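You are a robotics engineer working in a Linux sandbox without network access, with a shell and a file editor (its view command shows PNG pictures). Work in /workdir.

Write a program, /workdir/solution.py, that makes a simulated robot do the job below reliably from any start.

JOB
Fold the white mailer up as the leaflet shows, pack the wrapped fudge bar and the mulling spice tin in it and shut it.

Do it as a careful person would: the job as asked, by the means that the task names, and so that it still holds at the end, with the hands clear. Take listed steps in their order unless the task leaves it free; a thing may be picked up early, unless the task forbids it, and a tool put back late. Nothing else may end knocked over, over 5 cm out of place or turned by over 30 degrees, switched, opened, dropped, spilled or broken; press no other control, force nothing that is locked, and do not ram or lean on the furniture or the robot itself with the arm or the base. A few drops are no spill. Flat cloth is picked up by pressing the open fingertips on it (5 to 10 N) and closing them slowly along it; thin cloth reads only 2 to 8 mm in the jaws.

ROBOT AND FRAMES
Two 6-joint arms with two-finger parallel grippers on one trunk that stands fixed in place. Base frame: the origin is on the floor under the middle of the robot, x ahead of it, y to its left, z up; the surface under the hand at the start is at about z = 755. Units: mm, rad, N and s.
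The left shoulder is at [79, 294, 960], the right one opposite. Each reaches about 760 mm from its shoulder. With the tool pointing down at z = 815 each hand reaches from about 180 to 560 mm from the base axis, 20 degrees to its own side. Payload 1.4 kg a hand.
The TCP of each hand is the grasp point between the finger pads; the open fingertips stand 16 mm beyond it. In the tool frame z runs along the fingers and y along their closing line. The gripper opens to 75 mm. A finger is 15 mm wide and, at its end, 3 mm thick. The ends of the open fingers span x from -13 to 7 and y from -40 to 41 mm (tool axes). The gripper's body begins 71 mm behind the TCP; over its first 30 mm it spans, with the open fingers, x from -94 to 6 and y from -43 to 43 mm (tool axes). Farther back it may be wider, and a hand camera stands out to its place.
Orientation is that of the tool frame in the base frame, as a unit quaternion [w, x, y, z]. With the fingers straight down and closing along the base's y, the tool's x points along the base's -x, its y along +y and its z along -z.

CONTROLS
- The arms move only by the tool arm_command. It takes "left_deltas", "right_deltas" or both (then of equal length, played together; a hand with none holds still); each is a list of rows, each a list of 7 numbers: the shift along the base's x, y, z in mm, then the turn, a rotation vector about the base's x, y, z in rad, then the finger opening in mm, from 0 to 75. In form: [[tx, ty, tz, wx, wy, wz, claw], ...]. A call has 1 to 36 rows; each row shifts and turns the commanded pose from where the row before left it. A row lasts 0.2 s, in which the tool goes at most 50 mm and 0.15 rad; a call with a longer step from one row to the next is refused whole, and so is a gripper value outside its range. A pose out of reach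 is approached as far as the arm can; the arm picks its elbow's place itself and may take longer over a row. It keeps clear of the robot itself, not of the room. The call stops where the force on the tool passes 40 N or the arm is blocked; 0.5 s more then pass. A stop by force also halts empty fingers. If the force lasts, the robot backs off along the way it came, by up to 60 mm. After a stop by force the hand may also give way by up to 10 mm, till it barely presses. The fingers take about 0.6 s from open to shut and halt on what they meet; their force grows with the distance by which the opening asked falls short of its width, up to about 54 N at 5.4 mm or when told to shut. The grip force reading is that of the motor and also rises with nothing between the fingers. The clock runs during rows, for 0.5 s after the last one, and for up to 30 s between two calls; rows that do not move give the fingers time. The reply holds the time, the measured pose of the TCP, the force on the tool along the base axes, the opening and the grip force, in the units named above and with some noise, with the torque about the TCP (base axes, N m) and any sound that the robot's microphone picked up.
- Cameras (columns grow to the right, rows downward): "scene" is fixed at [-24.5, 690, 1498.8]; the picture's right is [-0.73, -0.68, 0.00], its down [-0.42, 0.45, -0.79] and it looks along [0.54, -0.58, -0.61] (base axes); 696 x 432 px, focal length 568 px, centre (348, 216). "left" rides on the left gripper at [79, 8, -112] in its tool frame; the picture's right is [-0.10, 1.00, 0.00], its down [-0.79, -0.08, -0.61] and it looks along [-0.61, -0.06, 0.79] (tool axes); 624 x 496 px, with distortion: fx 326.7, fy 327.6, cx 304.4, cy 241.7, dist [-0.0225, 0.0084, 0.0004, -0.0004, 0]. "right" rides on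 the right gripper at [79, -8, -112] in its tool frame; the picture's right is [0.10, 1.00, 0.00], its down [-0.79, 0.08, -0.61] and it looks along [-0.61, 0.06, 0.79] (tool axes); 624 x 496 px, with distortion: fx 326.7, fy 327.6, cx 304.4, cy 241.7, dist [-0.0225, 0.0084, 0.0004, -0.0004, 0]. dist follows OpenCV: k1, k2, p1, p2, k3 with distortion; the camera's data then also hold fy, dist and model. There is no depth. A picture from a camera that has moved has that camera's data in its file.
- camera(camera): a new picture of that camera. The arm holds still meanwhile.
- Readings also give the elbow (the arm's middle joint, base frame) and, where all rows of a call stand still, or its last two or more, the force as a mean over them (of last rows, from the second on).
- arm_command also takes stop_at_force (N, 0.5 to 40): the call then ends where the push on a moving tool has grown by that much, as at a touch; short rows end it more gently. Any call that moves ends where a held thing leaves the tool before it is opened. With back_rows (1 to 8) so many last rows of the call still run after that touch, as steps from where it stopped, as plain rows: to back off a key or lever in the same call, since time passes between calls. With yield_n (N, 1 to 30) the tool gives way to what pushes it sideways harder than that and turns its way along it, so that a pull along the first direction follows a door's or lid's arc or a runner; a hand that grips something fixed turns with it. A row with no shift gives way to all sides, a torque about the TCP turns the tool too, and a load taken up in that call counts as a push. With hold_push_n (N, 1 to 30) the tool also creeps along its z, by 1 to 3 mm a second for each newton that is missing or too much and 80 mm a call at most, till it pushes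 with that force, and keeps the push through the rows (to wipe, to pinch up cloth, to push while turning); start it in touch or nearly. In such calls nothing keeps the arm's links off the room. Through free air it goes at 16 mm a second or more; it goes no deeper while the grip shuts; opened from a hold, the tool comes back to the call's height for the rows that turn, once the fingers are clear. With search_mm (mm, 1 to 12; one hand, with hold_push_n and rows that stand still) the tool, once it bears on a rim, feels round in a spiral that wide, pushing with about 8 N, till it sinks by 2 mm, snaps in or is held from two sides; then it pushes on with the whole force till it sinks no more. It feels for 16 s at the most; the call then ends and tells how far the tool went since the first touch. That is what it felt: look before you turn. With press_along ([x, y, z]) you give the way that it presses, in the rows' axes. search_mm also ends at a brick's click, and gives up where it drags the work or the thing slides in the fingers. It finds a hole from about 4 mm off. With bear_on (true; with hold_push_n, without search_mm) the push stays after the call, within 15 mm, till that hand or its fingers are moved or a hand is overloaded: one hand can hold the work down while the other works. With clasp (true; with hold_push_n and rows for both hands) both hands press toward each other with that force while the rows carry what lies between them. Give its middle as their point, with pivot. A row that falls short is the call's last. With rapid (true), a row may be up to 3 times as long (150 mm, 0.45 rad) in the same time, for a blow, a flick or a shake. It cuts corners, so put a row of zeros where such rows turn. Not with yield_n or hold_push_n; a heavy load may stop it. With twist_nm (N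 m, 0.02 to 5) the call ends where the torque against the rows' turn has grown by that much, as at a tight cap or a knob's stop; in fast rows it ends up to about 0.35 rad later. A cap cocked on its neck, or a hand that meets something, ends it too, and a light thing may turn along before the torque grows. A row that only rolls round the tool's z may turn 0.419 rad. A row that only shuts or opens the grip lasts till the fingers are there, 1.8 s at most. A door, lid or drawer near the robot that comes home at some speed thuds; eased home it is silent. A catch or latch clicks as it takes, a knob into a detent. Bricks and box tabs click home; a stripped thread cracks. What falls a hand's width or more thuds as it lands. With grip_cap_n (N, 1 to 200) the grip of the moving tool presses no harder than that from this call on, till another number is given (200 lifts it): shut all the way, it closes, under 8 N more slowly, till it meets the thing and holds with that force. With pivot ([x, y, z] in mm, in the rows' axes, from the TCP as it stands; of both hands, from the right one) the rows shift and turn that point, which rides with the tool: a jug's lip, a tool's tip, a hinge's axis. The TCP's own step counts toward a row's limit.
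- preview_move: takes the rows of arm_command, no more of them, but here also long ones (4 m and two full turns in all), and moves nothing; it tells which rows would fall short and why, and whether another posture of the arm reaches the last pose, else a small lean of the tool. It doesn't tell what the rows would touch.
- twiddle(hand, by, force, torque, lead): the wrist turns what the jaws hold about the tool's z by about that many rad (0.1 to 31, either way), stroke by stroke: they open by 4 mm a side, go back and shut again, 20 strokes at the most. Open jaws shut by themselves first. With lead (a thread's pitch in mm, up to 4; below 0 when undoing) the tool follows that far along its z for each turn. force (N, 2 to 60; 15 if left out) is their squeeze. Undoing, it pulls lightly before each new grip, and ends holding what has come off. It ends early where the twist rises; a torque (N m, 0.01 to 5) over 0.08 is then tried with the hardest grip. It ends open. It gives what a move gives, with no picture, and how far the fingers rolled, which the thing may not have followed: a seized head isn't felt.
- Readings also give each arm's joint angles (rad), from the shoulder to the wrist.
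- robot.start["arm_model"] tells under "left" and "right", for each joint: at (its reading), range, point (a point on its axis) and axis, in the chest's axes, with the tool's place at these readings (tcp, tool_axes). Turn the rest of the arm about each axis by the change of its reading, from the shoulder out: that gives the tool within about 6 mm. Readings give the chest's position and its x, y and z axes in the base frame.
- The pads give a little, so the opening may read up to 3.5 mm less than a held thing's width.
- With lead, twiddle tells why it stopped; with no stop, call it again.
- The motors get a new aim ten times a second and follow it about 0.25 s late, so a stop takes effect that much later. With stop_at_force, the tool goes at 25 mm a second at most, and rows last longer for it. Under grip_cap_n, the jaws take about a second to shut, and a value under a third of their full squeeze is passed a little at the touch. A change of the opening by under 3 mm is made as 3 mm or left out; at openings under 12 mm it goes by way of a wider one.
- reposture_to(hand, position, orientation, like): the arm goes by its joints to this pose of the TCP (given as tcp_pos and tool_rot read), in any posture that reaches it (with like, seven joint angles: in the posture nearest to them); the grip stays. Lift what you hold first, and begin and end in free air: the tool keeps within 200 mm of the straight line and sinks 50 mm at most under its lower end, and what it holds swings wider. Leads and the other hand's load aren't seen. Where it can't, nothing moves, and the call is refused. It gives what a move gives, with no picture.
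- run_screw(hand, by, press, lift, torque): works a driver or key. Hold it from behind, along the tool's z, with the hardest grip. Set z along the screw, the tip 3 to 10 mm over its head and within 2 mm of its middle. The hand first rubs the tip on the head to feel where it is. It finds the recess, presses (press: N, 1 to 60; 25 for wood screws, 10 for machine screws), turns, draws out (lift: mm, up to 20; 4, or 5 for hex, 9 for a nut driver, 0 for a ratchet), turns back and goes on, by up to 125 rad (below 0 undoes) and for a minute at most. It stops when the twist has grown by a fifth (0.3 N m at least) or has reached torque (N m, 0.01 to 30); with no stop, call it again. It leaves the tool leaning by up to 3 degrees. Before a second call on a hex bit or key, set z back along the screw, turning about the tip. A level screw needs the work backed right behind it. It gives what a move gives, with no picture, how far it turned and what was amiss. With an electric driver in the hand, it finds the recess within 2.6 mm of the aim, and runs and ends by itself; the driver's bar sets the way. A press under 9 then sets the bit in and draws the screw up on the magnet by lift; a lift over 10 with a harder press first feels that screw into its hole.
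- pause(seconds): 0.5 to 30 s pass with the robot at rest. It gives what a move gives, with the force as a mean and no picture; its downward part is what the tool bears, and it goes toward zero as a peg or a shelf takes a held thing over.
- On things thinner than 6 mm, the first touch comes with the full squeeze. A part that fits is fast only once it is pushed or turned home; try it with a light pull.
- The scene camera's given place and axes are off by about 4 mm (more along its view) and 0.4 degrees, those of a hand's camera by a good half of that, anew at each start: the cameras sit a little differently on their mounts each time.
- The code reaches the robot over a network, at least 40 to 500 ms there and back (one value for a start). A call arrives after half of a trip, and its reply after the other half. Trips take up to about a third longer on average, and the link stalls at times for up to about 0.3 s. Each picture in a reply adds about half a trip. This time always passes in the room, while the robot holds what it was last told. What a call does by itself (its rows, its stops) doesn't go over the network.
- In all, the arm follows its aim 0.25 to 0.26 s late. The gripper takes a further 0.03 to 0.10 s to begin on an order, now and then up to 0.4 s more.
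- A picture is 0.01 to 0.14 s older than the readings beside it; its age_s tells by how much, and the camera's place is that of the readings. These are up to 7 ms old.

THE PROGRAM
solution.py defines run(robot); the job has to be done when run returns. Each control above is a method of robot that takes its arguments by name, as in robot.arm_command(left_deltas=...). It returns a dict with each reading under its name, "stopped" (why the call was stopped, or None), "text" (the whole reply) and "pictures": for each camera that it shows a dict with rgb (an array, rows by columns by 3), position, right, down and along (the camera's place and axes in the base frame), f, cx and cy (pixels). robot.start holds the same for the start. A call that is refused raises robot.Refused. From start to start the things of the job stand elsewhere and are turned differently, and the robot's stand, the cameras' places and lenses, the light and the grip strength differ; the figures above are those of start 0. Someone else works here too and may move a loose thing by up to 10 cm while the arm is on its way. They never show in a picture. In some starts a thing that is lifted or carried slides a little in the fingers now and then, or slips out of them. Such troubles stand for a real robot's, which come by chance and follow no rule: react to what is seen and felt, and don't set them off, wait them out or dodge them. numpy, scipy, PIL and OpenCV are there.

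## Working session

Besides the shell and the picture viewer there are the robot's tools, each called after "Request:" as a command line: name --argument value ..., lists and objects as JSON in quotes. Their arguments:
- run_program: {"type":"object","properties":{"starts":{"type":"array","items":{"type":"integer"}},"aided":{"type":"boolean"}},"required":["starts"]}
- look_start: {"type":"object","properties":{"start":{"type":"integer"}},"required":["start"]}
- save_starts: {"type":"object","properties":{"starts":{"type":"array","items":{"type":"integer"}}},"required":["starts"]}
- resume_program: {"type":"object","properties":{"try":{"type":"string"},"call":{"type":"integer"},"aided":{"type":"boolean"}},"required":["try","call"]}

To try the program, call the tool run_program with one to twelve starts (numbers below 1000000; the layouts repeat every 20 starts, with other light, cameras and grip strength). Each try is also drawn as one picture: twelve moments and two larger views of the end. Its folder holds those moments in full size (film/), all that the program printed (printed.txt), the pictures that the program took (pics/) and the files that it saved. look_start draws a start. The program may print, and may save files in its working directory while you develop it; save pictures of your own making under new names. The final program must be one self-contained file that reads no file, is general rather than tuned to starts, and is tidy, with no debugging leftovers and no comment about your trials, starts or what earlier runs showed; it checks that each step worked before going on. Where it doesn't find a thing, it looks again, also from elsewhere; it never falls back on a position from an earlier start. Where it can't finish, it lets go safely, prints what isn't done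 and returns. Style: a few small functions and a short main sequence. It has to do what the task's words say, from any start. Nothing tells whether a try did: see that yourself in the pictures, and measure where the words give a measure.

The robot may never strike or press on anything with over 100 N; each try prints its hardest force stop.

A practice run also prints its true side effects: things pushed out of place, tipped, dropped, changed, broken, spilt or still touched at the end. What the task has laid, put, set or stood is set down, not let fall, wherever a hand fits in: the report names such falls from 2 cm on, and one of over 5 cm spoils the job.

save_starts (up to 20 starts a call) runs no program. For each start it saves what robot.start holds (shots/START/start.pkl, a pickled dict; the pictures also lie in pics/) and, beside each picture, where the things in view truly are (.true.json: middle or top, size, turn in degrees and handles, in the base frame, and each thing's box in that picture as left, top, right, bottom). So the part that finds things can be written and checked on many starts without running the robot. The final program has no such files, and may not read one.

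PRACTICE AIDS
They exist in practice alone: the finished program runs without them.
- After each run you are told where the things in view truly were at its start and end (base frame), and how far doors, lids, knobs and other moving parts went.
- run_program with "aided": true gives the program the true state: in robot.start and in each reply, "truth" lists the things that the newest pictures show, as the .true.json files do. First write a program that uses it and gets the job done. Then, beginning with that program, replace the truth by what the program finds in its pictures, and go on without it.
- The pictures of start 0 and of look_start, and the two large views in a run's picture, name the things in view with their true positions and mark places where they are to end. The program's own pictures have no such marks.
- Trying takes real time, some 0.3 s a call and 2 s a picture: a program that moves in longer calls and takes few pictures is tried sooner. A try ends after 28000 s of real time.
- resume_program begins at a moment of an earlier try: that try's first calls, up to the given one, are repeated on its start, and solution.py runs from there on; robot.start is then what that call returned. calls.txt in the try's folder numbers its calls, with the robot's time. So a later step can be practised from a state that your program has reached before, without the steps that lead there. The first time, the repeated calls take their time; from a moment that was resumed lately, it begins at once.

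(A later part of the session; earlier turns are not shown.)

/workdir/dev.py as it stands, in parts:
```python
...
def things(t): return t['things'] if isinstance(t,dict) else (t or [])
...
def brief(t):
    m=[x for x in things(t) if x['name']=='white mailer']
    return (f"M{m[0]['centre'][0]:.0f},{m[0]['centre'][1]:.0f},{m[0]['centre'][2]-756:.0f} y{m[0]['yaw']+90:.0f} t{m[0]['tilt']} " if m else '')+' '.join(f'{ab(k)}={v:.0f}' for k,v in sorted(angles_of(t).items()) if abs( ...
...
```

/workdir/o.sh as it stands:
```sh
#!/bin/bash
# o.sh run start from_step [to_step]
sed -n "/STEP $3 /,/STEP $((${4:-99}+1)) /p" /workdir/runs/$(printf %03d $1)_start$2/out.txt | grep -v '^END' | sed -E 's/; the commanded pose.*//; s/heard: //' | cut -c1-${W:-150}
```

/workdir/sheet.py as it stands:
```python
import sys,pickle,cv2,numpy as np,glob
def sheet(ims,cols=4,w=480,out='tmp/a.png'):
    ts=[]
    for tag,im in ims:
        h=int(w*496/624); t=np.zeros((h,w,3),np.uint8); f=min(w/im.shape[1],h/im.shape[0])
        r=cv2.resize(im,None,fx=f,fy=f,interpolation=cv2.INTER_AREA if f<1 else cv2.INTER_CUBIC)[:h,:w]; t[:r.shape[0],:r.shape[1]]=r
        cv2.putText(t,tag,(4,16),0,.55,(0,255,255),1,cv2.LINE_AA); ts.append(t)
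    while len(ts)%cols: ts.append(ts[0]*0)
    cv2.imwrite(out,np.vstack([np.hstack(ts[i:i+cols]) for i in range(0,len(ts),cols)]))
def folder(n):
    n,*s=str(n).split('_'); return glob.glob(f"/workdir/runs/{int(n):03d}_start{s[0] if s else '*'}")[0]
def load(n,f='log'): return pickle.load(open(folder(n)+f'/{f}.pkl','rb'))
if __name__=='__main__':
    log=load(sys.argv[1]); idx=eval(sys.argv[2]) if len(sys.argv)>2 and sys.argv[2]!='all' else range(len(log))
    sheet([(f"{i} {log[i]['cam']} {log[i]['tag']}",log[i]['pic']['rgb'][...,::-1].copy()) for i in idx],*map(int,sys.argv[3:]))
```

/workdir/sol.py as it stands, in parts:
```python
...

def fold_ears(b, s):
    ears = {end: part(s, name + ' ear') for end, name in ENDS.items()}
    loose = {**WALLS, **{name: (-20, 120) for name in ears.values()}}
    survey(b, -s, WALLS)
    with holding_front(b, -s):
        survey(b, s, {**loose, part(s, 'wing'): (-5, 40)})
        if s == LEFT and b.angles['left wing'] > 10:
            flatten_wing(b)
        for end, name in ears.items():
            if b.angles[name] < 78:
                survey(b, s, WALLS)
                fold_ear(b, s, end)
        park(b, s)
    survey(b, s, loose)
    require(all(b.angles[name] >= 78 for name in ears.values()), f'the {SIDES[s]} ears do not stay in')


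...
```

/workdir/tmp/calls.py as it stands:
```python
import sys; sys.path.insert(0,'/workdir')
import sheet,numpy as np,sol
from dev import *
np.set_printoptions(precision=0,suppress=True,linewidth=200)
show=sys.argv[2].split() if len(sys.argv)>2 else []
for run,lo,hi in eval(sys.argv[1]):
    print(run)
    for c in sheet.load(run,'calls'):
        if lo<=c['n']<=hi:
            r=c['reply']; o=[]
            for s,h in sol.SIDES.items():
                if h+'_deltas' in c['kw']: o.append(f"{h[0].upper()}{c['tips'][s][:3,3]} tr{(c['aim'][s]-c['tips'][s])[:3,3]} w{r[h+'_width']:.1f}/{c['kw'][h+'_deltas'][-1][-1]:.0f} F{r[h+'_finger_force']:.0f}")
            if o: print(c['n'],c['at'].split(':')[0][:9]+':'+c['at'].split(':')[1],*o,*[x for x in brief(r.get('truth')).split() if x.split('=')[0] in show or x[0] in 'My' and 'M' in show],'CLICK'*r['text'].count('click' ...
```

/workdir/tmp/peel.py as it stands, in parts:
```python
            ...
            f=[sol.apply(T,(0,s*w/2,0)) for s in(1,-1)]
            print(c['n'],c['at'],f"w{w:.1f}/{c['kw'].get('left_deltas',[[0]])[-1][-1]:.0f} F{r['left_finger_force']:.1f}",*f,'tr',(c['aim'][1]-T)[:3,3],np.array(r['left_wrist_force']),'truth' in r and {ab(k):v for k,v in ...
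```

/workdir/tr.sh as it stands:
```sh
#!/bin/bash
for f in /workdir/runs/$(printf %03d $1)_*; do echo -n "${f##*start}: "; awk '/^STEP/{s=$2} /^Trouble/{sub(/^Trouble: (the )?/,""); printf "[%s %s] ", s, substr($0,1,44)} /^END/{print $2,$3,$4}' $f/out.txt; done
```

```bash
cd /workdir; for s in 102 105 113 120 132 134 135 139; do echo == $s; ./o.sh 67 $s 6 7 | grep -v "^STEP 7" | cut -c1-200 | sed 's/fold_ears//' | head -6 | tail -4; done; python3 tmp/calls.py "[('67_138',187,218)]" "M back LW LBE LFE lid"
```

```text
== 102
 #29 159 :1055 L 0.93 0.93 M383,3,0 d-2,3 err11,10,1 h3 front=87/88 back=86/86 LFE=-12/-12 LBE=-15 LW=21/20
 #30 166 :1060 L 0.92 0.93 M382,1,-0 d-2,-2 err10,8,1 h3 front=87/88 back=87/87
 #31 177 :1060 L 0.74 0.78 0.74 0.78 M387,-7,-3 d5,-8 err10,8,1 h3 front=88/89 back=77/76
 #32 190 :1063 L 0.79 0.77 0.80 0.78 M384,-4,-1 d-3,3 err7,8,1 h3 front=88/88 back=76/76 LFE=88/92 LBE=81/83
== 105
 #30 182 :1055 L 0.91 0.91 M385,-2,-0 d-0,-2 err-1,1,1 h2 front=88/88 back=87/86 LFE=-13/-13 LBE=-17 LW=23/20
 #31 189 :1060 L 0.90 0.90 M386,-1,-0 d1,1 err0,2,1 h2 front=87/88 back=87/87
 #32 200 :1060 L 0.69 0.70 0.71 0.72 M392,-7,-3 d6,-5 err1,1,1 h2 front=88/89 back=76/76 LW!0/12
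 #33 214 :1063 L 0.79 0.80 0.80 0.80 M387,-2,-2 d-5,4 err-2,3,0 h2 front=88/88 back=76/76 LFE=87/89 LBE=82/84 LW!0/12
== 113
 #30 169 :1055 L 0.88 0.88 M383,0,0 d-2,0 err-14,-2,0 h3 front=87/88 back=86/86 LFE=-10/-10 LBE=-14 LW=22/19
 #31 176 :1060 L 0.90 0.90 M382,-1,0 d-1,-1 err-15,-3,0 h4 front=87/88 back=87/88
 #32 187 :1060 L 0.78 0.77 0.78 0.78 M384,-9,-2 d2,-8 err-16,-3,1 h4 front=89/90 back=85/85
 #33 200 :1063 L 0.76 0.81 0.76 0.82 M383,-4,-1 d-1,5 err-17,-2,0 h3 front=87/88 back=84/85 LFE=94/97 LBE=-14/-14
== 120
 #28 169 :1055 L 0.90 0.90 M385,0,0 d0,0 err-3,0,0 h2 front=87/88 back=86/86 LFE=-13/-13 LBE=-13 LW=24/20
 #29 176 :1060 L 0.89 0.89 M385,0,-0 d-0,0 err-4,0,-0 h2 front=87/87 back=85/86
 #30 187 :1060 L 0.75 0.88 M386,-0,-1 d1,-0 err-3,1,0 h3 front=87/88 back=70/72
 #31 200 :1063 L 0.86 0.87 M384,1,-1 d-2,1 err-5,1,0 h2 front=87/88 back=70/72 LFE=90/93 LBE=88/89
== 132
 #30 172 :1055 L 0.82 0.83 M384,-2,-0 d-1,-2 err1,-0,-0 h3 front=87/88 back=86/86 LFE=-12/-13 LBE=-16 LW=22/19
 #31 179 :1060 L 0.86 0.86 M383,-3,-0 d-1,-1 err-0,-1,-0 h3 front=87/88 back=88/88
 #32 190 :1060 L 0.63 0.78 0.78 0.78 M376,-6,1 d-7,-3 err1,-1,-0 h4 front=89/90 back=88/89
 #33 203 :1063 L 0.66 0.77 0.70 0.75 M378,-4,-0 d3,2 err-1,-1,-0 h5 front=87/88 back=87/88 LFE=87/93 LBE=1/2
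== 134
 #29 170 :1055 L 0.89 0.90 M386,-2,0 d1,-2 err-4,-2,0 h2 front=87/88 back=87/86 LFE=-13/-13 LBE=-16 LW=22/20
 #30 177 :1060 L 0.89 0.89 M386,-2,-0 d0,-0 err-4,-2,1 h2 front=87/88 back=87/87
 #31 188 :1060 L 0.47 0.77 0.78 0.78 M390,-9,-3 d3,-7 err-4,-3,0 h2 front=88/89 back=78/78 LBE!89/45
 #32 201 :1063 L 0.75 0.83 M391,-6,-1 d2,2 err-3,-1,1 h3 front=87/88 back=79/78 LFE=85/90 LBE=43/45
== 135
 #37 209 :1055 L 0.92 0.90 M383,2,0 d-2,2 err-4,-3,-1 h3 front=87/88 back=87/87 LFE=-7/-6 LBE=-15 LW=21/20
 #38 216 :1060 L 0.90 0.90 M381,1,0 d-2,-2 err-6,-4,-1 h4 front=87/88 back=86/87
 #39 227 :1060 L 0.67 0.79 0.78 0.79 M382,-8,-3 d0,-9 err-9,-4,-1 h4 front=89/89 back=87/89 LBE!89/34
 #40 241 :1063 L 0.75 0.84 M383,-5,-2 d1,3 err-7,-3,-1 h4 front=85/86 back=87/88 LFE=92/95 LBE=33/34
== 139
 #30 173 :1055 L 0.89 0.90 M384,-2,0 d-1,-2 err6,-1,-1 h2 front=86/87 back=86/86 LFE=-14/-14 LBE=-15 LW=19/19
 #31 180 :1060 L 0.91 0.91 M383,-2,0 d-1,0 err5,-1,-1 h3 front=86/87 back=88/88
 #32 191 :1060 L 0.63 0.83 M382,-10,-3 d-1,-8 err-1,-1,-0 h4 front=89/88 back=86/88
 #33 204 :1063 L 0.74 0.82 M386,-7,-2 d3,3 err4,-0,-1 h3 front=86/87 back=86/87 LFE=93/97 LBE=25/26
67_138
188 flatten_w:1017 L[ 54. 101. 119.] tr[-2.  1.  1.] w39.6/40 F0 M385,-1,0 y0 back=86 LBE=-15 LW=19 lid=1  
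189 flatten_w:1018 L[ 52. 102. 114.] tr[-0.  0.  6.] w2.2/0 F23 M385,-1,0 y0 back=86 LBE=-15 LW=20 lid=1  
190 flatten_w:1019 L[ 63. 104. 117.] tr[ 1. -1.  2.] w2.2/0 F24 M385,-1,3 y0 back=85 LBE=-15 LW=-13  
192 flatten_w:1022 L[ 61. 144. 163.] tr[-1. -2.  3.] w40.0/40 F0 M385,-1,0 y0 back=86 LBE=-15 LW=-1 lid=1  
193 fold_ears:1060 L[ -9. 218. 204.] tr[-1. -3.  1.] w75.1/75 F0 M385,-1,0 y0 back=86 LFE=-12 LW=-1 lid=1  
195 fold_ear:1040 L[103. 140.  28.] tr[-12. -16.  -2.] w0.0/0 F42 M391,-9,0 y-4 back=86 LBE=-15 LW=2  
196 fold_ear:1041 L[ 98. 131.  28.] tr[-7. -7. -2.] w0.0/0 F42 M391,-9,0 y-4 back=78 LBE=-15 LFE=-12 LW=27  
197 fold_ear:1041 L[ 98. 129.  28.] tr[-7. -5. -2.] w0.0/0 F42 M390,-9,0 y-4 back=78 LBE=-16 LFE=-12 LW=2  
198 fold_ear:1043 L[ 42. 124.  29.] tr[ 3. -4. -0.] w0.0/0 F41 M390,-9,0 y-4 back=89 LBE=40 LFE=-12 LW=2  
199 fold_ear:1043 L[16. 83. 28.] tr[7. 9. 1.] w0.0/0 F42 M390,-9,1 y-3 back=88 LBE=38 LFE=-12 LW=2  
200 fold_ear:1043 L[42. 53. 36.] tr[-7.  6. -8.] w0.0/0 F41 M390,-9,1 y-3 back=88 LBE=38 LFE=-12 LW=2 lid=1  
202 fold_ear:1045 L[18. 96. 27.] tr[6. 2. 3.] w0.0/0 F42 M390,-8,1 y-3 back=88 LBE=38 LFE=-12 LW=2  
203 fold_ear:1046 L[ 21. 167.  53.] tr[3. 1. 1.] w0.0/0 F42 M390,-8,1 y-3 back=88 LBE=38 LFE=-12 LW=2  
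204 fold_ears:1060 L[-12. 214. 204.] tr[2. 1. 1.] w74.7/75 F0 M390,-8,1 y-3 back=88 LBE=38 LFE=-12 LW=2 lid=1  
206 fold_ear:1040 L[-83. 125.  26.] tr[1. 0. 2.] w0.0/0 F41 M390,-8,1 y-3 back=88 LBE=38 LFE=-12  
207 fold_ear:1041 L[-83. 125.  28.] tr[ 2. -0. -0.] w0.0/0 F42 M390,-8,1 y-3 back=88 LBE=38 LFE=-12  
208 fold_ear:1041 L[-82. 125.  27.] tr[ 0. -0.  0.] w0.0/0 F42 M390,-8,1 y-3 back=88 LBE=38 LFE=-12  
209 fold_ear:1043 L[-41. 122.  27.] tr[-0. -2.  0.] w0.0/0 F42 M389,-8,1 y-3 back=88 LBE=38 LFE=35 LW=2  
210 fold_ear:1043 L[-19.  92.  29.] tr[-2.  2. -1.] w0.0/0 F42 M389,-8,1 y-3 back=88 LBE=38 LFE=101 LW=2  
211 fold_ear:1043 L[-37.  62.  26.] tr[7. 1. 1.] w0.0/0 F42 M389,-8,1 y-3 back=88 LBE=38 LFE=162 LW=2  
213 fold_ear:1045 L[-22.  99.  25.] tr[ 0. -2.  3.] w0.0/0 F42 M389,-8,1 y-3 back=88 LBE=38 LFE=97 LW=2  
214 fold_ear:1046 L[-20. 170.  50.] tr[-3. -3.  3.] w0.0/0 F42 M389,-8,1 y-3 back=88 LBE=38 LFE=96 LW=2  
215 fold_ears:1062 L[ -9. 218. 203.] tr[-1. -3.  2.] w74.7/75 F0 M389,-8,1 y-2 back=88 LBE=38 LFE=96 LW=2 lid=1  
216 holding_f:842 R[ -62. -111.  145.] tr[1. 2. 0.] w29.6/30 F0 M389,-6,0 y-2 back=87 LW=2 lid=1  
217 holding_f:843 R[ -14. -216.  204.] tr[4. 1. 1.] w75.1/75 F0 M389,-6,0 y-2 back=87 LBE=38 LFE=96 LW=2  
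218 fold_ears:1063 L[ -9. 218. 203.] tr[-1. -3.  2.] w74.7/75 F0 M389,-6,0 y-2 back=87 LBE=38 LFE=96 LW=2  
```

```bash
cd /workdir; diff <(sed -n '/^def flatten_wing/,/^def right_back/p' src_066/c_steps.py) <(sed -n '/^def flatten_wing/,/^def right_back/p' src/c_steps.py); ./tr.sh 66; cat > tmp/q1.py <<'E'
import sys; sys.path.insert(0,'/workdir')
import sheet,numpy as np,sol,glob
from dev import *
np.set_printoptions(precision=0,suppress=True,linewidth=200)
for r in sorted(glob.glob('/workdir/runs/06[567]_*')):
    run=r.split('/')[-1][1:].replace('start','')
    try: C=sheet.load(run,'calls')
    except Exception as e: continue
    prev=''
    o=[]
    for c in C:
        f=c['at'].split(':')[0]
        if f=='fold_ear' and prev!='fold_ear' and len(o)<1:
            s=1 if 'left_deltas' in c['kw'] else -1
            B=dict(x.split('=') for x in brief(c['reply'].get('truth')).split() if '=' in x)
            o.append(f"{c['n']} {'LR'[s<0]} aim{c['aim'][s][:3,3]} tr{(c['aim'][s]-c['tips'][s])[:3,3]} {brief(c['reply'].get('truth')).split()[:2]} "+' '.join(f'{k}={B.get(k)}' for k in('back','LW','LBE','lid')))
        prev=f
    print(run,*o)
E
python3 tmp/q1.py
```

```text
44c44
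<     with holding_floor(b, -s):
---
>     with holding_front(b, -s):
105: [9 right side wall does not lock] [12 tuck flap does not stay bent] [12 tuck flap does not stay bent] [12 tuck flap does not stay bent] FAILED 12 fold
113: [3 left wing stays flat] [4 stopped in row 2 (left hand): the force on t] [5 back wall does not stand] [5 back wall does not stand] [5 back wall does not stand] FAILED 5 fold
120: [5 back wall does not stand] [9 right side wall does not lock] [9 stopped in row 2 (right hand): the force on ] [12 tuck flap does not stay bent] [15 mailer is not in sight] [15 mailer is not in sight] [15 mailer is not in sight] FAILED 15 shut
121: [11 spice tin is not where it was seen] all done 465
123: [12 tuck flap does not stay bent] [15 lid does not stay shut] all done 499
128: [4 stopped in row 4 (left hand): the force on t] [5 back wall does not stand] all done 503
132: [12 tuck flap does not stay bent] [12 tuck flap does not stay bent] [14 right wing does not stay in] [15 mailer is not in sight] [15 mailer is not in sight] [15 mailer is not in sight] FAILED 15 shut
134: [10 mailer is not in sight] [10 mailer is not in sight] [11 right hand cannot reach [ 578. -260.  841.]] [11 right hand cannot reach [ 578. -260.  840.]] [11 right hand cannot reach [ 578. -260.  841.]] FAILED 11 pack
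135: [5 stopped in row 17 (left hand): the arm was b] [5 back wall does not stand] [5 back wall does not stand] FAILED 5 fold
136: [4 front wall stays flat] [6 left ears do not stay in] [6 left ears do not stay in] [6 left ears do not stay in] FAILED 6 fold
138: [5 back wall does not stand] [5 mailer is not in sight] [5 mailer is not in sight] FAILED 5 fold
139: [5 back wall does not stand] [6 stopped in row 11 (right hand): the arm was ] [12 tuck flap does not stay bent] [12 tuck flap does not stay bent] [15 mailer is not in sight] [15 mailer is not in sight] [15 mailer is not in sight] FAILED 15 shut
65_102 188 L aim[ 88. 126.  24.] tr[-3. -2. -0.] ['M368,-8,0', 'y1'] back=76 LW=2 LBE=-7 lid=1
65_104 185 L aim[ 84. 128.  25.] tr[-1. -0.  1.] ['M362,1,0', 'y7'] back=79 LW=2 LBE=None lid=None
65_105 173 L aim[ 86. 127.  25.] tr[-2.  1.  1.] ['M360,17,0', 'y9'] back=76 LW=-1 LBE=-3 lid=None
65_106 179 L aim[ 89. 126.  24.] tr[-1. -2. -1.] ['M375,3,0', 'y2'] back=76 LW=None LBE=-9 lid=1
65_107 183 L aim[ 92. 124.  24.] tr[-3. -2.  1.] ['M371,21,0', 'y5'] back=76 LW=-1 LBE=-14 lid=1
65_109 177 L aim[ 92. 125.  24.] tr[-3. -2. -1.] ['M377,6,0', 'y2'] back=76 LW=-2 LBE=-13 lid=None
65_110 180 L aim[ 88. 127.  25.] tr[-8. -9. -4.] ['M369,0,0', 'y2'] back=76 LW=5 LBE=-7 lid=1
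65_111 199 L aim[ 84. 128.  25.] tr[-1.  3.  1.] ['M360,-8,0', 'y7'] back=77 LW=None LBE=-1 lid=1
65_113
65_117 179 L aim[ 85. 128.  25.] tr[-5.  2. -0.] ['M367,3,0', 'y3'] back=77 LW=2 LBE=-2 lid=1
66_105 179 L aim[ 92. 125.  24.] tr[ 0. -1. -0.] ['M373,11,0', 'y8'] back=74 LW=-4 LBE=-12 lid=None
66_113
66_120 213 L aim[ 95. 123.  24.] tr[-6. -5.  0.] ['M389,15,0', 'y3'] back=74 LW=-4 LBE=-18 lid=None
66_121 178 L aim[ 94. 123.  24.] tr[-4. -4. -1.] ['M386,18,0', 'y4'] back=75 LW=-3 LBE=-16 lid=3
66_123 176 L aim[ 94. 123.  25.] tr[-7. -7. -2.] ['M391,19,0', 'y5'] back=74 LW=-3 LBE=-16 lid=None
66_128 235 L aim[ 92. 125.  24.] tr[-1. -3.  4.] ['M372,17,0', 'y11'] back=74 LW=-4 LBE=-13 lid=1
66_132 201 L aim[ 93. 124.  25.] tr[-4. -2. -0.] ['M384,23,0', 'y3'] back=76 LW=-2 LBE=-15 lid=None
66_134 189 L aim[ 95. 123.  24.] tr[-8. -2. -1.] ['M392,16,0', 'y4'] back=76 LW=-3 LBE=-18 lid=None
66_135
66_136 190 L aim[ 91. 125.  24.] tr[-2. -2. -1.] ['M358,15,0', 'y11'] back=76 LW=-2 LBE=-12 lid=1
66_138
66_139 255 L aim[ 92. 124.  25.] tr[-3. -3. -1.] ['M375,15,0', 'y0'] back=77 LW=-2 LBE=-14 lid=None
67_102 167 L aim[ 91. 124.  26.] tr[-10. -19.  -2.] ['M377,-14,1', 'y-4'] back=86 LW=1 LBE=-15 lid=None
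67_105 190 L aim[ 92. 124.  26.] tr[-15. -17.  -3.] ['M391,-9,1', 'y-5'] back=86 LW=1 LBE=-16 lid=None
67_113 177 L aim[ 90. 124.  27.] tr[-10. -16.  -7.] ['M400,-5,0', 'y-3'] back=86 LW=-1 LBE=-14 lid=None
67_120 177 L aim[ 90. 125.  26.] tr[-3. -1. -1.] ['M389,0,0', 'y0'] back=77 LW=-4 LBE=-12 lid=None
67_132 180 L aim[ 91. 124.  27.] tr[-3. -3. -1.] ['M385,-5,0', 'y-2'] back=83 LW=-3 LBE=-14 lid=None
67_134 178 L aim[ 91. 124.  26.] tr[-15. -19.  -4.] ['M394,-6,0', 'y-4'] back=86 LW=-3 LBE=-15 lid=1
67_135 217 L aim[ 91. 124.  26.] tr[-12. -15.  -4.] ['M392,-4,0', 'y-3'] back=85 LW=1 LBE=-15 lid=None
67_136 172 L aim[ 92. 123.  26.] tr[-14. -18.  -7.] ['M383,-4,0', 'y-3'] back=87 LW=None LBE=-17 lid=None
67_138 195 L aim[ 91. 124.  26.] tr[-12. -16.  -2.] ['M391,-9,0', 'y-4'] back=86 LW=2 LBE=-15 lid=None
67_139 181 L aim[ 90. 124.  27.] tr[-11. -16.  -3.] ['M383,-9,0', 'y-3'] back=88 LW=None LBE=-14 lid=None
```

```bash
cd /workdir; grep -h "STOP\|TEXT" runs/067_*/out.txt | grep -v "click" | cut -c1-220; cat > tmp/q2.py <<'E'
import sys; sys.path.insert(0,'/workdir')
import sheet,numpy as np,sol,glob
from dev import *
np.set_printoptions(precision=0,suppress=True,linewidth=200)
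for r in sorted(glob.glob('/workdir/runs/0%s_*'%sys.argv[1])):
    run=r.split('/')[-1][1:].replace('start','')
    C=sheet.load(run,'calls'); last=None
    for c in C:
        t=c['reply'].get('truth')
        if not t: continue
        L=[x for x in things(t) if 'leaflet' in x['name']]
        if L:
            p=np.array(L[0]['centre'])
            if last is not None and np.linalg.norm(p-last[0])>1.5: print(run,'between',last[1],'and',c['n'],c['at'],last[0],'->',p)
            last=(p,c['n'])
        for l in c['reply']['text'].split('\n'):
            if 'leant' in l: print(run,c['n'],c['at'],l[:200])
E
python3 tmp/q2.py 67; cat clr.py; cat tmp/p1.py; cat fake.py
```

```text
  STOP 252 seat_tabs:1120 stopped in row 3 (left hand): the held thing left the tool; the commanded pose is now the 
  STOP 117 peel:895 stopped in row 2 (left hand): the force on the tool passed its limit at 40 N (the readings
  STOP 268 roll_side:1103 stopped in row 4 (left hand): the force on the tool passed its limit at 40 N (the readings
  STOP 285 seat_tabs:1120 stopped in row 5 (left hand): the held thing left the tool; the commanded pose is now the 
  STOP 449 leaning:820 stopped in row 8 (right hand): the force on the tool passed its limit at 40 N (the reading
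  STOP 462 leaning:820 stopped in row 8 (right hand): the force on the tool passed its limit at 40 N (the reading
  STOP 102 peel:893 stopped in row 4 (left hand): the held thing left the tool; the commanded pose is now the 
  STOP 262 seat_tabs:1118 stopped in row 5 (left hand): the held thing left the tool; the commanded pose is now the 
  STOP 291 seat_tabs:1120 stopped in row 3 (right hand): the held thing left the tool; the commanded pose is now the
  STOP 289 seat_tabs:1118 stopped in row 5 (left hand): the held thing left the tool; the commanded pose is now the 
  STOP 292 seat_tabs:1120 stopped in row 4 (left hand): the held thing left the tool; the commanded pose is now the 
  STOP 103 peel:893 stopped in row 4 (left hand): the held thing left the tool; the commanded pose is now the 
  STOP 286 seat_tabs:1118 stopped in row 5 (left hand): the held thing left the tool; the commanded pose is now the 
  STOP 330 seat_tabs:1120 stopped in row 3 (left hand): the held thing left the tool; the commanded pose is now the 
  STOP 293 seat_tabs:1120 stopped in row 3 (left hand): the held thing left the tool; the commanded pose is now the 
  TEXT 537 tuck_flap:1406  far as the arm can: row 4 (row 4: the arm would meet the robot's body; short by 6.0 mm and 0.0 rad)
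  TEXT 538 tuck_flap:1410 r as the arm can: row 1 (row 1: the arm would meet the robot's body; short by 12.0 mm and 0.035 rad)
  TEXT 539 tuck_flap:1410 far as the arm can: row 1 (row 1: the arm would meet the robot's body; short by 4.0 mm and 0.07 rad)
  TEXT 540 tuck_flap:1410 far as the arm can: row 1 (row 1: the arm would meet the robot's body; short by 6.0 mm and 0.07 rad)
  TEXT 541 tuck_flap:1410 ar as the arm can: row 1 (row 1: the arm would meet the robot's body; short by 6.0 mm and 0.087 rad)
  TEXT 542 tuck_flap:1410 ar as the arm can: row 1 (row 1: the arm would meet the robot's body; short by 6.0 mm and 0.087 rad)
  TEXT 544 tuck_flap:1410 r as the arm can: row 1 (row 1: the arm would meet the robot's body; short by 11.0 mm and 0.052 rad)
  TEXT 545 tuck_flap:1410 ar as the arm can: row 1 (row 1: the arm would meet the robot's body; short by 17.0 mm and 0.07 rad)
  TEXT 546 shut_lid:1429 r as the arm can: row 1 (row 1: the arm would meet the robot's body; short by 13.0 mm and 0.035 rad)
67_135 between 32 and 75 raise_lid:918 [660. 308. 888.] -> [664. 308. 888.]
67_135 107 raise_lid:922 the left forearm leant on something, up to 7 N
67_135 108 raise_lid:923 the left forearm leant on something, up to 5 N
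"""Clearances of whole arms in the dry run (development only)."""
import sys; sys.path.insert(0,'/workdir')
import numpy as np, sol, fake
from sol import *
from scipy.spatial import ConvexHull
def tube(a,b,r):
    z=unit(b-a); x=unit(np.cross(z,(.3,.5,.8))); y=np.cross(z,x)
    return np.array([p+r*(x*np.cos(t)+y*np.sin(t)) for t in np.arange(10)*np.pi/5 for p in(a,b)])
def box(c,s): return np.array([(x,y,z) for x in(-1,1) for y in(-1,1) for z in(-1,1)])*np.array(s)/2+c
def parts(arm,q,w):
    T,P,A=arm.chain(q); d={}
    for s in(1,-1):
        d[f'tip{s:+d}']=FINGER_PARTS[0]*(1,s,1)+(0,s*w/2,0); d[f'fin{s:+d}']=FINGER_PARTS[1]*(1,s,1)+(0,s*w/2,0)
    d['body']=box((-44,0,-86),(100,86,30)); d['motor']=tube(vec(-44,0,-100),vec(-44,0,-200),34)
    d['cam']=apply(arm.mount,box((8,0,-10),(46,46,28))); d['bracket']=box((30,0,-125),(90,30,20))
    d={k:apply(T,v) for k,v in d.items()}
    c=apply(T,(-44,0,-166)); out=unit(P[4]-c)
    d['J5']=tube(c+30*out,c+98*out,31); d['J4']=np.vstack([tube(P[3]-38*A[3],P[3]+38*A[3],33),tube(c+40*out,c+60*out,31)])
    d['fore']=tube(P[2],P[3],35)
    return d
def fill(outline,sp=5):
    o=np.array(outline,float); g=np.stack(np.meshgrid(*[np.arange(a,b,sp) for a,b in zip(o.min(0),o.max(0))]),-1).reshape(-1,2)
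    e=edges_around(outline+outline[:1],3)[:,0,:2]; P=np.vstack([g[inside(outline,g)],e,o]); return np.c_[P,np.full(len(P),1.5)]
CLOUD={n:fill(p[3]) for n,p in PANELS.items()}
def eq(h): return ConvexHull(h).equations
def dist(e,P): return (P@e[:,:3].T+e[:,3]).max(1).min()
def surf(h):
    w=np.array([(a,b,4-a-b) for a in range(5) for b in range(5-a)])/4
    return np.einsum('kj,sjd->skd',w,h[ConvexHull(h).simplices]).reshape(-1,3)
def stand(M):
    x,y=M[:2]; return np.array([(x+318+a,y+220+b,TABLE+z) for a,z in((0,0),(136,265),(193,0)) for b in(-210,210)])
def check(b,rec,A,M,ss,home,lim=6,only=None):
    out={}; E=eq(stand(home)); plate=eq(box((-40,0,TABLE+80),(400,890,46))); pp=panel_poses(A)
    cl={n:apply(M@pp[n],CLOUD[n]) for n in PANELS}; cl={n:P for n,P in cl.items() if P[:,2].max()>TABLE+4}
    def note(k,d,l):
        if d<l and (not only or any(o in k for o in only)): out[k]=min(out.get(k,999),round(d))
    for r in rec[::2]+rec[-1:]:
        ps={s:parts(b.arms[s],r[s][3],r[s][1]) for s in SIDES}
        for s in ss:
            for k,h in ps[s].items():
                H='LR'[s<0]+' '+k; note(H+'/stand',dist(E,h),25); note(H+'/robot',dist(plate,h),15)
                if k[:3]=='tip': continue
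                note(H+'/table',h[:,2].min()-TABLE,lim); e=eq(h)
                for n,P in cl.items(): note(f'{H}/{n}',dist(e,P)-1.5,lim)
                for j,g in ps[-s].items():
                    if np.linalg.norm(g.mean(0)-h.mean(0))<200: note(f'{H}/other {j}',dist(e,surf(g)),20)
    return out
if __name__=='__main__':
    only=sys.argv[1].split()
    for n in map(int,sys.argv[2:]):
        b=fake.dry(n); print('start',n); seen={}
        for w,ss,rec,A,M in b.log:
            for k,d in check(b,rec,A,M,ss,b.home,only=only).items(): seen.setdefault(w,{}); seen[w][k]=min(d,seen[w].get(k,999))
        for w,o in seen.items(): print('  ',w,'; '.join(f'{k} {d}' for k,d in o.items()))
import sys; sys.path.insert(0,'/workdir')
import clr,fake,numpy as np,sol
from sol import *
b=fake.F(fake.R(15)); b.log=[]; b.held={1:False,-1:False}; b.home=(275,80)
def test(s,pose,w,A,mx=385,lim=14):
    b.mailer=shift(mx,0,TABLE); b.log=[]; b.go(-s,At(hand(-s,(0,330,250)),grip=0)); b.go(s,At(pose,grip=w)); r=b.log[-1][2][-1:]
    o=clr.check(b,r,{**dict.fromkeys(PANELS,0),**A},b.mailer,[s],b.home,lim)
    return '; '.join(f'{k[2:]} {d}' for k,d in o.items() if 'table' not in k)+f' lim{r[0][s][2].min():.0f}J{r[0][s][2].argmin()+1}'
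if __name__=='__main__':
  A={'front':88,'back':88,'left front ear':90,'left back ear':88}
  for y,yaw,pitch in((22,-90,35),(22,-80,35),(22,-72,35),(22,-72,28),(30,-70,30),(22,-65,28),(10,-70,35),(22,-60,25)):
    for s in SIDES: print(y,yaw,pitch,s,test(s,hand(s,(-5,y,3),yaw,pitch),75,A))
"""Kinematic dry run of sol.py: reach, joint margins, clearances (development only)."""
import sys,pickle,json,inspect; sys.path.insert(0,'/workdir')
import sol
from sol import *
from dev import things
np.set_printoptions(precision=0,suppress=True,linewidth=200)
class R:
    Refused=RuntimeError
    def __init__(s,n): s.start=pickle.load(open(f'/workdir/shots/{n}/start.pkl','rb'))
def where():
    f=[x for x in inspect.stack() if x.filename.endswith('sol.py') and x.function not in('go','move','play','grip','approach','park','survey','steer')]
    return f'{f[0].function}:{f[0].lineno}' if f else '?'
class F(Bench):
    def play(b,aims,**o):
        w=where(); rec=[]
        for k in range(len(next(iter(aims.values())))):
            for s in aims:
                a=b.arms[s]; a.row(*aims[s][k]); a.q=a.wanted; a.width=max(a.grip,2 if a.grip==0 else 0)
                if w.split(':')[0] in('pick','carry_in','clear_work_place') and a.grip==0 and (o.get('grip_cap_n')==5 or b.held[s]): a.width=47; b.held[s]=True
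                if w.startswith('seat') and a.grip==0: a.width=9
                if a.grip>0: b.held[s]=False
            rec.append({s:(b.tips(s),b.arms[s].width,np.degrees(np.minimum(b.arms[s].loaded-b.arms[s].limits[:,0],b.arms[s].limits[:,1]-b.arms[s].loaded)),b.arms[s].q) for s in SIDES})
        b.log.append((w,list(aims),rec,dict(b.angles),b.mailer))
        if w.startswith('seat'): b.clicks=2
        if w.startswith('drag') and o=={} and len(aims)==2: b.dragged=1
    def wait(b,t):
        pass
    def settle(b,s): pass
    def look(b,c): return None
    def sight(b,s,loose,shapes=0):
        if b.angles['left front ear']>80 and b.angles['left outer']==0 and not b.relaxed: b.angles.update(front=72,back=66); b.relaxed=True
def dry(n,off=None):
    T={}
    for c in('scene','left','right'):
        for t in things(json.load(open(f'/workdir/shots/{n}/pics/000_{c}.true.json'))): T[t['name']]=t
    b=F(R(n)); b.log=[]; b.held={1:False,-1:False}; b.relaxed=False
    b.mailer=shift(*T['white mailer']['centre'][:2],TABLE)
    pos={it:rigid(rz(T[k]['yaw']),(*T[k]['centre'][:2],TABLE)) if k in T else rigid(rz(90),(580,-200,TABLE)) for it,k in((FUDGE,'wrapped fudge bar'),(TIN,'mulling spice tin'))}
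    looks=[]
    def spot(view,item,middle,span,spread=None):
        if spread is not None: return None
        if span==60: looks.append(item); return b.mailer@shift(3,item.side*30,3) if looks.count(item)>1 else None
        return b.last_seen.get(item,pos[item])
    sol.spot=spot; sol.calibrate=lambda *a:0
    M=b.mailer; b.home=M[:3,3]
    sol.search_place=lambda v,c,a,s:(100,inv(M)); 
    class V: pose=np.eye(4)
    b.look=lambda c:V
    def sb(b,s,pose,first): b.go(s,At(pose,grip=75),step=45)
    sol.sight_blank=sb
    for what,step in STEPS:
        try: step(b)
        except Stuck as e: print(n,'STUCK',what,e,[f'{x.function}:{x.lineno}' for x in inspect.trace() if x.filename.endswith('sol.py')][:2]); let_go(b)
    return b
if __name__=='__main__':
    for n in map(int,sys.argv[2:]):
        b=dry(n); print('start',n,'calls',len(b.log),'rows',sum(len(l[2]) for l in b.log)); seen={}
        for w,ss,rec,A,M in b.log:
            for s in ss:
                m=np.min([r[s][2] for r in rec],0)
                if m.min()<5: seen[w,s]=min(seen.get((w,s),(99,)),(round(m.min()),f'J{m.argmin()+1}'))
        print('  limits',*[f'{w}{"LR"[s<0]} {j}:{m}' for (w,s),(m,j) in seen.items()],sep='; ')
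```

```bash
cd /workdir; sed -n '916,924p' sol.py | cut -c1-150; ./o.sh 67 135 1 4 | cut -c1-200; python3 clr.py "stand" 15 18 2 8 11 19; python3 - <<'E'
import sys; sys.path.insert(0,'/workdir')
import sheet,numpy as np
from dev import *
for run in('67_135','67_138'):
    last=None
    for c in sheet.load(run,'calls'):
        L=[x for x in things(c['reply'].get('truth') or []) if 'leaflet' in x['name']]
        if L and (last is None or np.abs(np.array(L[0]['centre'])-last).max()>0.5): print(run,c['n'],c['at'],L[0]['centre'],L[0]['yaw']); last=np.array(L[0]['centre'])
    print(sum(1 for c in sheet.load(run,'calls') if any('leaflet' in x['name'] for x in things(c['reply'].get('truth') or []))))
E
```

```text
        if b.angles['left wing'] < 10:
            peel(b, 'left wing', (176, 77.3), (0, 1), 53.7, 12, 0, 20, 22)
        b.go(LEFT, At(hand(LEFT, (170, 150, 70), 0, 10, -25), grip=0))
        with leaning(b, RIGHT, hand(RIGHT, (-10, 30, 3), -80, 35), 15, 0):
            b.approach(LEFT, from_side(170, 160, 35), {'left wing': (0, 45)})
            require(b.angles['left wing'] >= 10, 'the left wing stays flat')
            b.go(LEFT, from_side(170, 142, 9))
            b.settle(LEFT)
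            b.go(LEFT, from_side(170, 130, 5), At(from_side(168, 84, 5), (0, -2, 0)), step=6)
STEP 1 find the fudge bar call 31 t48 real114
 #9 33 look_on_table:1179 fudge bar None true [384. 406. 764.] y-44.0 t0
 #10 35 look_on_table:1179 fudge bar [379. 407. 761.] y135 true [384. 406. 764.] y-44.0 t0
STEP 2 find the spice tin call 36 t60 real132
 #11 38 look_on_table:1179 spice tin [ 422. -234.  752.] y96 true [ 430. -225.  764.] y97.0 t0
 #12 40 pick:1223 spice tin [ 421. -231.  754.] y-84 true [ 430. -225.  764.] y97.0 t0
 #13 42 pick:1223 spice tin [ 421. -231.  753.] y96 true [ 430. -225.  764.] y97.0 t0
STEP 3 raise the lid call 50 t86 real164
 #14 52 raise_lid:912 L 0.95 0.95 M268,77,-1 d-2,-1 err-7,-3,-1 h1 back=0/0
 #15 55 drag:856 L 0.96 M268,77,-1 d0,0 err-7,-3,-1 h1
 #16 61 drag:856 L 0.96 M304,35,1 d1,5 err-4,-3,-0 h1
 #17 64 peel:887 L 0.87 M303,35,1 d-0,0 err-5,-3,-0 h1
 #18 79 raise_lid:920 L 0.80 0.94 M295,34,-3 d-8,-1 err-7,0,0 h-1 LW=8/8
Trouble: the left wing stays flat
 #19 87 raise_lid:912 L 0.92 0.93 M294,31,-4 d-0,-4 err-7,-3,-1 h2 back=0/-0
 #20 90 drag:856 L 0.94 M295,31,-4 d1,-0 err-6,-3,-1 h1
 #21 93 peel:887 L 0.84 M296,32,-4 d1,1 err-5,-2,-1 h1
 #22 106 raise_lid:920 L 0.81 0.94 M293,35,-4 d-3,3 err-7,1,-0 h-1 LW=25/26
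 #23 118 raise_lid:930 L 0.89 0.89 M293,31,-5 d-0,-3 err-7,-3,-1 h1 back=48/48 LW=26/27
STEP 4 fold the front wall up call 118 t220 real352
 #24 120 fold_front:948 L 0.90 0.90 M293,31,-5 d-0,-0 err-7,-3,-1 h2 front=1/0 back=48/48
 #25 123 drag:856 L 0.94 0.94 M294,30,-5 d1,-0 err-6,-4,-1 h1 back=48/48
 #26 129 drag:856 L 0.25 0.27 0.91 0.91 M414,-4,0 d17,-4 err-6,-3,0 h1 back=42/43
 #27 131 drag:856 L 0.91 0.91 M415,-3,0 d0,0 err-5,-2,0 h1 back=42/43
 #28 137 drag:856 L 0.90 0.90 M398,-2,-1 d1,-2 err-6,-3,-1 h1 back=42/43
 #29 140 peel:887 L 0.91 M398,-3,-1 d-0,-1 err-6,-4,-1 h-0
 #30 151 fold_front:953 L 0.91 0.91 M396,-1,-0 d-2,2 err-5,-2,-0 h1 front=17/18 back=42/43
 #31 170 fold_front:969 L 0.54 0.83 M401,1,-4 d5,2 err-14,-2,-0 h5 front=97/86 back=40/43 LFE=-1/-6 RFE=4/-6
STEP 5 fold the back wall up call 170 t314 real485
start 15
   raise_lid:922 L J5/stand 21
   raise_lid:924 L J5/stand 20
   push_back_wall:983 L J5/stand 13
   push_back_wall:985 L J5/stand 22
start 18
   raise_lid:922 L J5/stand 21
   raise_lid:924 L J5/stand 20
   push_back_wall:983 L J5/stand 13
   push_back_wall:985 L J5/stand 22
start 2
   raise_lid:922 L J5/stand 21
   raise_lid:924 L J5/stand 20
   push_back_wall:983 L J5/stand 13
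   push_back_wall:985 L J5/stand 22
start 8
   raise_lid:922 L J5/stand 21
   raise_lid:924 L J5/stand 20
   push_back_wall:983 L J5/stand 13
   push_back_wall:985 L J5/stand 22
start 11
   raise_lid:922 L J5/stand 21
   raise_lid:924 L J5/stand 20
   push_back_wall:983 L J5/stand 13
   push_back_wall:985 L J5/stand 22
start 19
67_135 32 look_on_table:1178 [660.0, 308.0, 888.0] -88.0
67_135 75 raise_lid:918 [664.0, 308.0, 888.0] -87.0
3
67_138 32 look_on_table:1178 [671.0, 163.0, 888.0] -88.0
13
```

```bash
cd /workdir; sed -n '893,897p;1103p' sol.py | cut -c1-150; python3 tmp/calls.py "[('67_105',110,119),('67_105',262,270),('67_102',125,132),('67_102',244,250)]" "M front LO LT LI back"; grep -h "STOP 117\|STOP 268" runs/067_start105/out.txt | cut -c1-300;  python3 - <<'E'
import sys; sys.path.insert(0,'/workdir')
import sheet,numpy as np
for c in sheet.load('67_105','calls'):
    if c['n'] in(115,116,117,267,268): print(c['n'],c['reply']['left_wrist_force'],c['reply']['stopped'], c['reply']['left_joint angles'])
E
```

```text
        b.go(LEFT, *[at(a, width - 1 - a / 10, force=force) for a in angles])
    b.wait(4)
    b.go(LEFT, at(30, width - 6, wide, 5), at(23, wide, force=1), at(19, wide, height=8), grip_cap_n=FREE_GRIP)
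    b.go(LEFT, shift(*4 * out[:2], 40) @ b.aim(LEFT))
    b.angles[name] = 16
        b.go(s, hand(s, (0, 203, 8), roll=-52), at(15).pose, step=10)
67_105
110 peel:888 L[-86.  51.   6.] tr[ 1. -1.  2.] w75.0/75 F0 M410,-4,1 y0 back=42  
111 peel:889 L[-85.  51.   9.] tr[-0. -1. -1.] w75.0/75 F0 M410,-4,1 y0 back=42  
112 peel:890 L[-89.  49.   0.] tr[3. 1. 0.] w74.5/75 F0 M410,-4,1 y0 back=42  
113 peel:891 L[-90.  50.  -0.] tr[8. 0. 1.] w59.2/56 F9 M408,-4,1 y0 back=42  
114 peel:893 L[-85.  51.  11.] tr[ 7. -1.  3.] w58.0/56 F11 M408,-4,0 y0 back=42 front=23  
115 peel:893 L[-78.  51.  19.] tr[ 5. -1.  4.] w57.1/56 F6 M408,-4,0 y0 back=42 front=41  
117 peel:895 L[-86.  46.  29.] tr[ 2.  4. -6.] w69.7/75 F0 M410,-4,0 y1 back=42 front=19  STOP
118 let_go:760 L[-85.  46.  30.] tr[-1. -0. -1.] w74.8/75 F0 M410,-4,0 y1 back=42 front=19  
119 let_go:763 L[ -5. 216. 199.] tr[-5. -1.  6.] w74.8/75 F0 M410,-4,0 y1 back=41 front=19  
67_105
262 lock_side:1142 L[ -9. 214. 205.] tr[-1.  1.  0.] w75.0/75 F0 M388,-2,0 y-1 back=85 front=88  
264 roll_side:1100 L[  2. 245.   8.] tr[-2.  0.  2.] w0.0/0 F36 M388,-2,0 y-1 back=85 front=88  
265 roll_side:1101 L[ -1. 245.  11.] tr[ 1. -0. -1.] w0.0/0 F37 M388,-2,0 y-1 back=85 front=88  
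266 roll_side:1101 L[ -0. 244.   9.] tr[0. 1. 1.] w0.0/0 F37 M388,-2,0 y-1 back=85 front=88  
267 roll_side:1102 R[-61. -51.  52.] tr[ 2. -0.  0.] w2.5/0 F50 M385,-2,14 y-1 back=85 front=88  
268 roll_side:1103 L[  1. 226.   8.] tr[ -1. -25.  16.] w0.0/0 F0 M385,-2,14 y-1 back=85 front=88  STOP
269 let_go:760 L[  1. 223.  13.] tr[-0.  3. -5.] w12.0/12 F0 M385,-2,14 y0 back=85 front=88  
270 let_go:761 L[  1. 282.  51.] tr[-0. -0.  0.] w12.0/12 F0 M385,-2,14 y0 back=85 front=88  
67_102
126 drag:862 L[-17. 171.   9.] tr[ 2. -1.  1.] w0.0/0 F40 R[ -15. -171.    9.] tr[0. 1. 1.] w0.0/0 F41 M397,-9,1 y1 back=42 front=88  
127 drag:863 L[-48. 170.   5.] tr[-11.   0.  -2.] w0.0/0 F40 R[ -60. -170.    4.] tr[-9.  1. -1.] w0.0/0 F41 M366,-10,0 y-1 back=42 front=88  
128 drag:865 L[-57. 173.  31.] tr[-1. -3.  2.] w0.0/0 F40 R[ -66. -170.   34.] tr[-3.  0. -1.] w0.0/0 F41 M366,-10,1 y-1 back=42 front=88  
129 drag:855 L[-15. 170.  63.] tr[-0.  0. -0.] w0.0/0 F40 R[ -15. -169.   64.] tr[-0. -1. -1.] w0.0/0 F40 M366,-10,1 y-1 back=42 front=88  
130 drag:856 L[-15. 170.  63.] tr[-0.  0. -0.] w0.0/0 F41 M366,-10,1 y-1 back=42 front=88  
132 push_back:981 L[-11. 214. 205.] tr[1. 1. 0.] w74.8/75 F0 R[ -10. -215.  205.] tr[ 0. -0.  0.] w74.8/75 F0 M366,-10,1 y-1 back=42 front=88  
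67_102
244 roll_side:1100 L[ -2. 246.   8.] tr[ 2. -1.  2.] w0.0/0 F40 M374,-7,1 y-1 back=87 front=88  
245 roll_side:1101 L[ -1. 245.  10.] tr[ 1. -0. -0.] w0.0/0 F40 M374,-7,1 y-1 back=87 front=88  
246 roll_side:1102 R[-54. -53.  52.] tr[-1.  2.  0.] w2.3/0 F58 M373,-9,13 y-1 back=86 front=88  
247 roll_side:1103 L[ -1. 202.  22.] tr[ 1. -1.  2.] w0.0/0 F40 M373,-9,13 y-1 back=86 front=88  
248 roll_side:1104 R[-55. -47.  45.] tr[1. 3. 1.] w2.3/0 F58 M374,-8,1 y-1 back=86 front=88 LI=5 LO=10 LT=6  
249 roll_side:1106 L[ 1. 74. 78.] tr[-1.  6. -0.] w71.6/72 F0 M374,-8,0 y-1 back=85 front=88 LI=12 LO=90 LT=65  
250 roll_side:1106 L[ 3. 79. 33.] tr[-3.  3. -3.] w42.9/43 F0 M374,-8,0 y-1 back=85 front=88 LI=46 LO=88 LT=96  
  STOP 117 peel:895 stopped in row 2 (left hand): the force on the tool passed its limit at 40 N (the readings
  STOP 268 roll_side:1103 stopped in row 4 (left hand): the force on the tool passed its limit at 40 N (the readings
115 [-6.2, 2.3, 17.8] None [0.618, 1.161, 0.0, 0.962, 1.471, 1.031, -0.974]
116 [-5.2, 0.3, 17.7] None [0.618, 1.161, 0.0, 0.96, 1.473, 1.031, -0.974]
117 [-3.6, 2.7, 3.1] stopped in row 2 (left hand): the force on the tool passed its limit at 40 N (the readings are from after the stop); the commanded pose is now the measured one [0.618, 1.147, 0.0, 0.967, 1.489, 0.995, -0.918]
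267 [1.7, 1.2, -0.5] None [-0.237, 0.918, 0.0, 1.674, 0.813, 0.665, -0.333]
268 [-0.7, -1.5, 0.9] stopped in row 4 (left hand): the force on the tool passed its limit at 40 N (the readings are from after the stop); the commanded pose is now the measured one [-0.192, 0.901, 0.0, 1.716, 0.737, 0.649, -0.265]
```

```bash
cd /workdir; ./o.sh 67 120 15 | cut -c1-200; ./o.sh 67 135 15 | cut -c1-200;  ./o.sh 67 102 12 | cut -c1-200; ./o.sh 67 135 3 3 >/dev/null; python3 tmp/calls.py "[('67_135',64,79)]" "M LW"
```

```text
STEP 15 shut the lid call 432 t842 real1421
 #66 434 shut_lid:1417 L 0.77 0.78 0.78 0.78 0.81 0.81 0.76 0.78 M383,5,-1 d2,5 err-1,4,0 h-1 lid=3/0 flap=77/80
 #67 437 shut_lid:1420 R 0.76 0.77 M381,0,-1 d-3,-5 err-3,-1,-0 h4
 #68 443 shut_lid:1423 L 0.72 0.72 0.73 0.72 M383,4,0 d2,4 err-1,3,0 h0 lid=3/1 flap=78/80
 #69 458 shut_lid:1426 L 0.60 0.61 0.61 0.60 0.61 0.60 M377,4,1 d-5,-0 err-5,1,0 h0 lid=34/32 flap=79/80
 #70 478 shut_lid:1435 L 0.70 0.71 0.58 0.71 0.71 0.72 0.46 0.74 M375,4,3 d-3,-0 err-3,-1,0 h3 lid=84/91 flap=77
Trouble: the lid does not stay shut
 #71 482 shut_lid:1417 L 0.72 0.75 0.60 0.75 0.75 0.73 0.49 0.73 M374,2,3 d-1,-2 err-4,-3,-0 h2 lid=87/91 flap=81
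STEP 15 shut the lid call 491 t958 real1785
 #79 493 shut_lid:1417 L 0.78 0.78 0.58 0.78 0.78 0.78 0.47 0.77 M382,1,0 d-1,4 err-5,-1,0 h1 lid=-1/-1 flap=78/79
 #80 496 shut_lid:1420 R 0.78 0.78 M381,-3,1 d-1,-4 err-6,-5,1 h1
 #81 500 shut_lid:1423 L 0.79 0.80 0.80 0.79 M381,-1,-0 d-0,2 err-6,-3,-0 h2 lid=-1/-1 flap=77/79
 #82 515 shut_lid:1426 L 0.70 0.71 0.72 0.71 M380,-2,1 d-0,-1 err-5,-5,-0 h4 lid=37/34 flap=76/79
 #83 535 shut_lid:1435 L 0.67 0.58 0.50 0.66 0.78 0.78 0.55 0.78 M380,8,0 d-0,11 err-6,-3,-1 h2 lid=90 flap=78
STEP 12 fold the tuck flap call 353 t717 real1258
 #59 355 fold_flap:1326 L 0.84 0.84 M381,-6,1 d-1,3 err9,10,1 h1 lid=1/-1 flap=0/-1
 #60 374 fold_flap:1329 L 0.85 0.85 M378,-5,2 d-3,1 err9,11,1 h1 lid=1/-1 flap=81/83
STEP 13 fold the left wing call 374 t754 real1332
 #61 376 fold_wing:1346 R 0.79 0.79 M378,-9,2 d-1,-3 err9,7,1 h-1
 #62 384 fold_wing:1348 L 0.78 0.78 0.79 0.78 M381,5,-0 d-4,5 err10,12,1 h1 lid=1/-1 LW=0/-1
 #63 398 fold_wing:1359 L 0.75 0.74 0.74 0.74 M380,4,0 d-1,-1 err10,10,0 h1 lid=0/-1 LW=92/93
STEP 14 fold the right wing call 398 t798 real1419
 #64 400 fold_wing:1346 L 0.73 0.74 M380,4,0 d-0,-0 err10,10,0 h1
 #65 408 fold_wing:1348 R 0.81 0.80 0.80 0.79 M383,-4,0 d-2,-4 err10,6,1 h-1 lid=1/-1 RW=2/-0
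 #66 422 fold_wing:1359 R 0.81 0.80 0.80 0.80 M381,-2,-0 d-1,2 err9,8,1 h-0 lid=0/-1 RW=90/91
STEP 15 shut the lid call 422 t843 real1499
 #67 424 shut_lid:1417 L 0.75 0.75 0.57 0.75 0.75 0.75 0.42 0.55 M383,2,-1 d2,4 err11,12,0 h1 lid=0/-1 flap=81/83
 #68 427 shut_lid:1420 R 0.76 0.70 M382,-3,-0 d-1,-5 err10,7,1 h-1
 #69 433 shut_lid:1423 L 0.70 0.70 0.71 0.70 M383,0,-0 d1,3 err10,10,1 h1 lid=1/-0 flap=81/83
 #70 448 shut_lid:1426 L 0.61 0.61 0.62 0.61 0.62 0.61 M379,1,0 d-3,0 err7,10,1 h2 lid=36/34 flap=82/83
 #71 468 shut_lid:1435 L 0.70 0.70 0.58 0.76 0.74 0.75 0.57 0.75 M381,-1,-0 d2,-2 err9,7,1 h4 lid=87 flap=75
67_135
65 peel:888 L[177. 103.  10.] tr[-1. -1. -2.] w74.2/75 F0 M308,38,1 y1  
66 peel:889 L[175. 102.   7.] tr[1. 1. 1.] w74.2/75 F0 M308,38,1 y1  
67 peel:889 L[174. 103.   8.] tr[ 2. -0.  1.] w74.2/75 F0 M308,38,1 y1  
68 peel:890 L[173. 107.  -2.] tr[ 3. -4.  2.] w73.8/75 F0 M308,38,1 y1  
69 peel:891 L[174. 105.  -0.] tr[ 2. -7.  1.] w64.9/48 F9 M309,40,1 y1  
70 peel:893 L[175.  98.  13.] tr[ 1. -3.  0.] w61.4/48 F8 M309,40,1 y1 LW=30  
71 peel:893 L[174.  98.  18.] tr[ 2. -9.  3.] w45.9/48 F0 M306,37,1 y0  
73 peel:895 L[174. 102.  20.] tr[ 2. -1.  3.] w74.9/75 F0 M302,34,1 y-3 LW=8  
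74 peel:896 L[175. 106.  62.] tr[ 1. -2.  1.] w74.9/75 F0 M302,34,1 y-3 LW=8  
75 raise_lid:918 L[171. 151.  71.] tr[-1. -1. -1.] w0.0/0 F42 M302,34,1 y-3 LW=8  
76 leaning:819 R[-10. -30.  10.] tr[ 0.  0. -0.] w0.0/0 F38 M302,34,1 y-3 LW=8  
77 leaning:820 R[-16. -33.  -0.] tr[6. 3. 3.] w0.0/0 F39 M302,34,0 y-3 LW=8  
78 raise_lid:920 L[170. 160.  35.] tr[ 0. -0. -0.] w0.0/0 F41 M302,34,0 y-3 LW=8  
```

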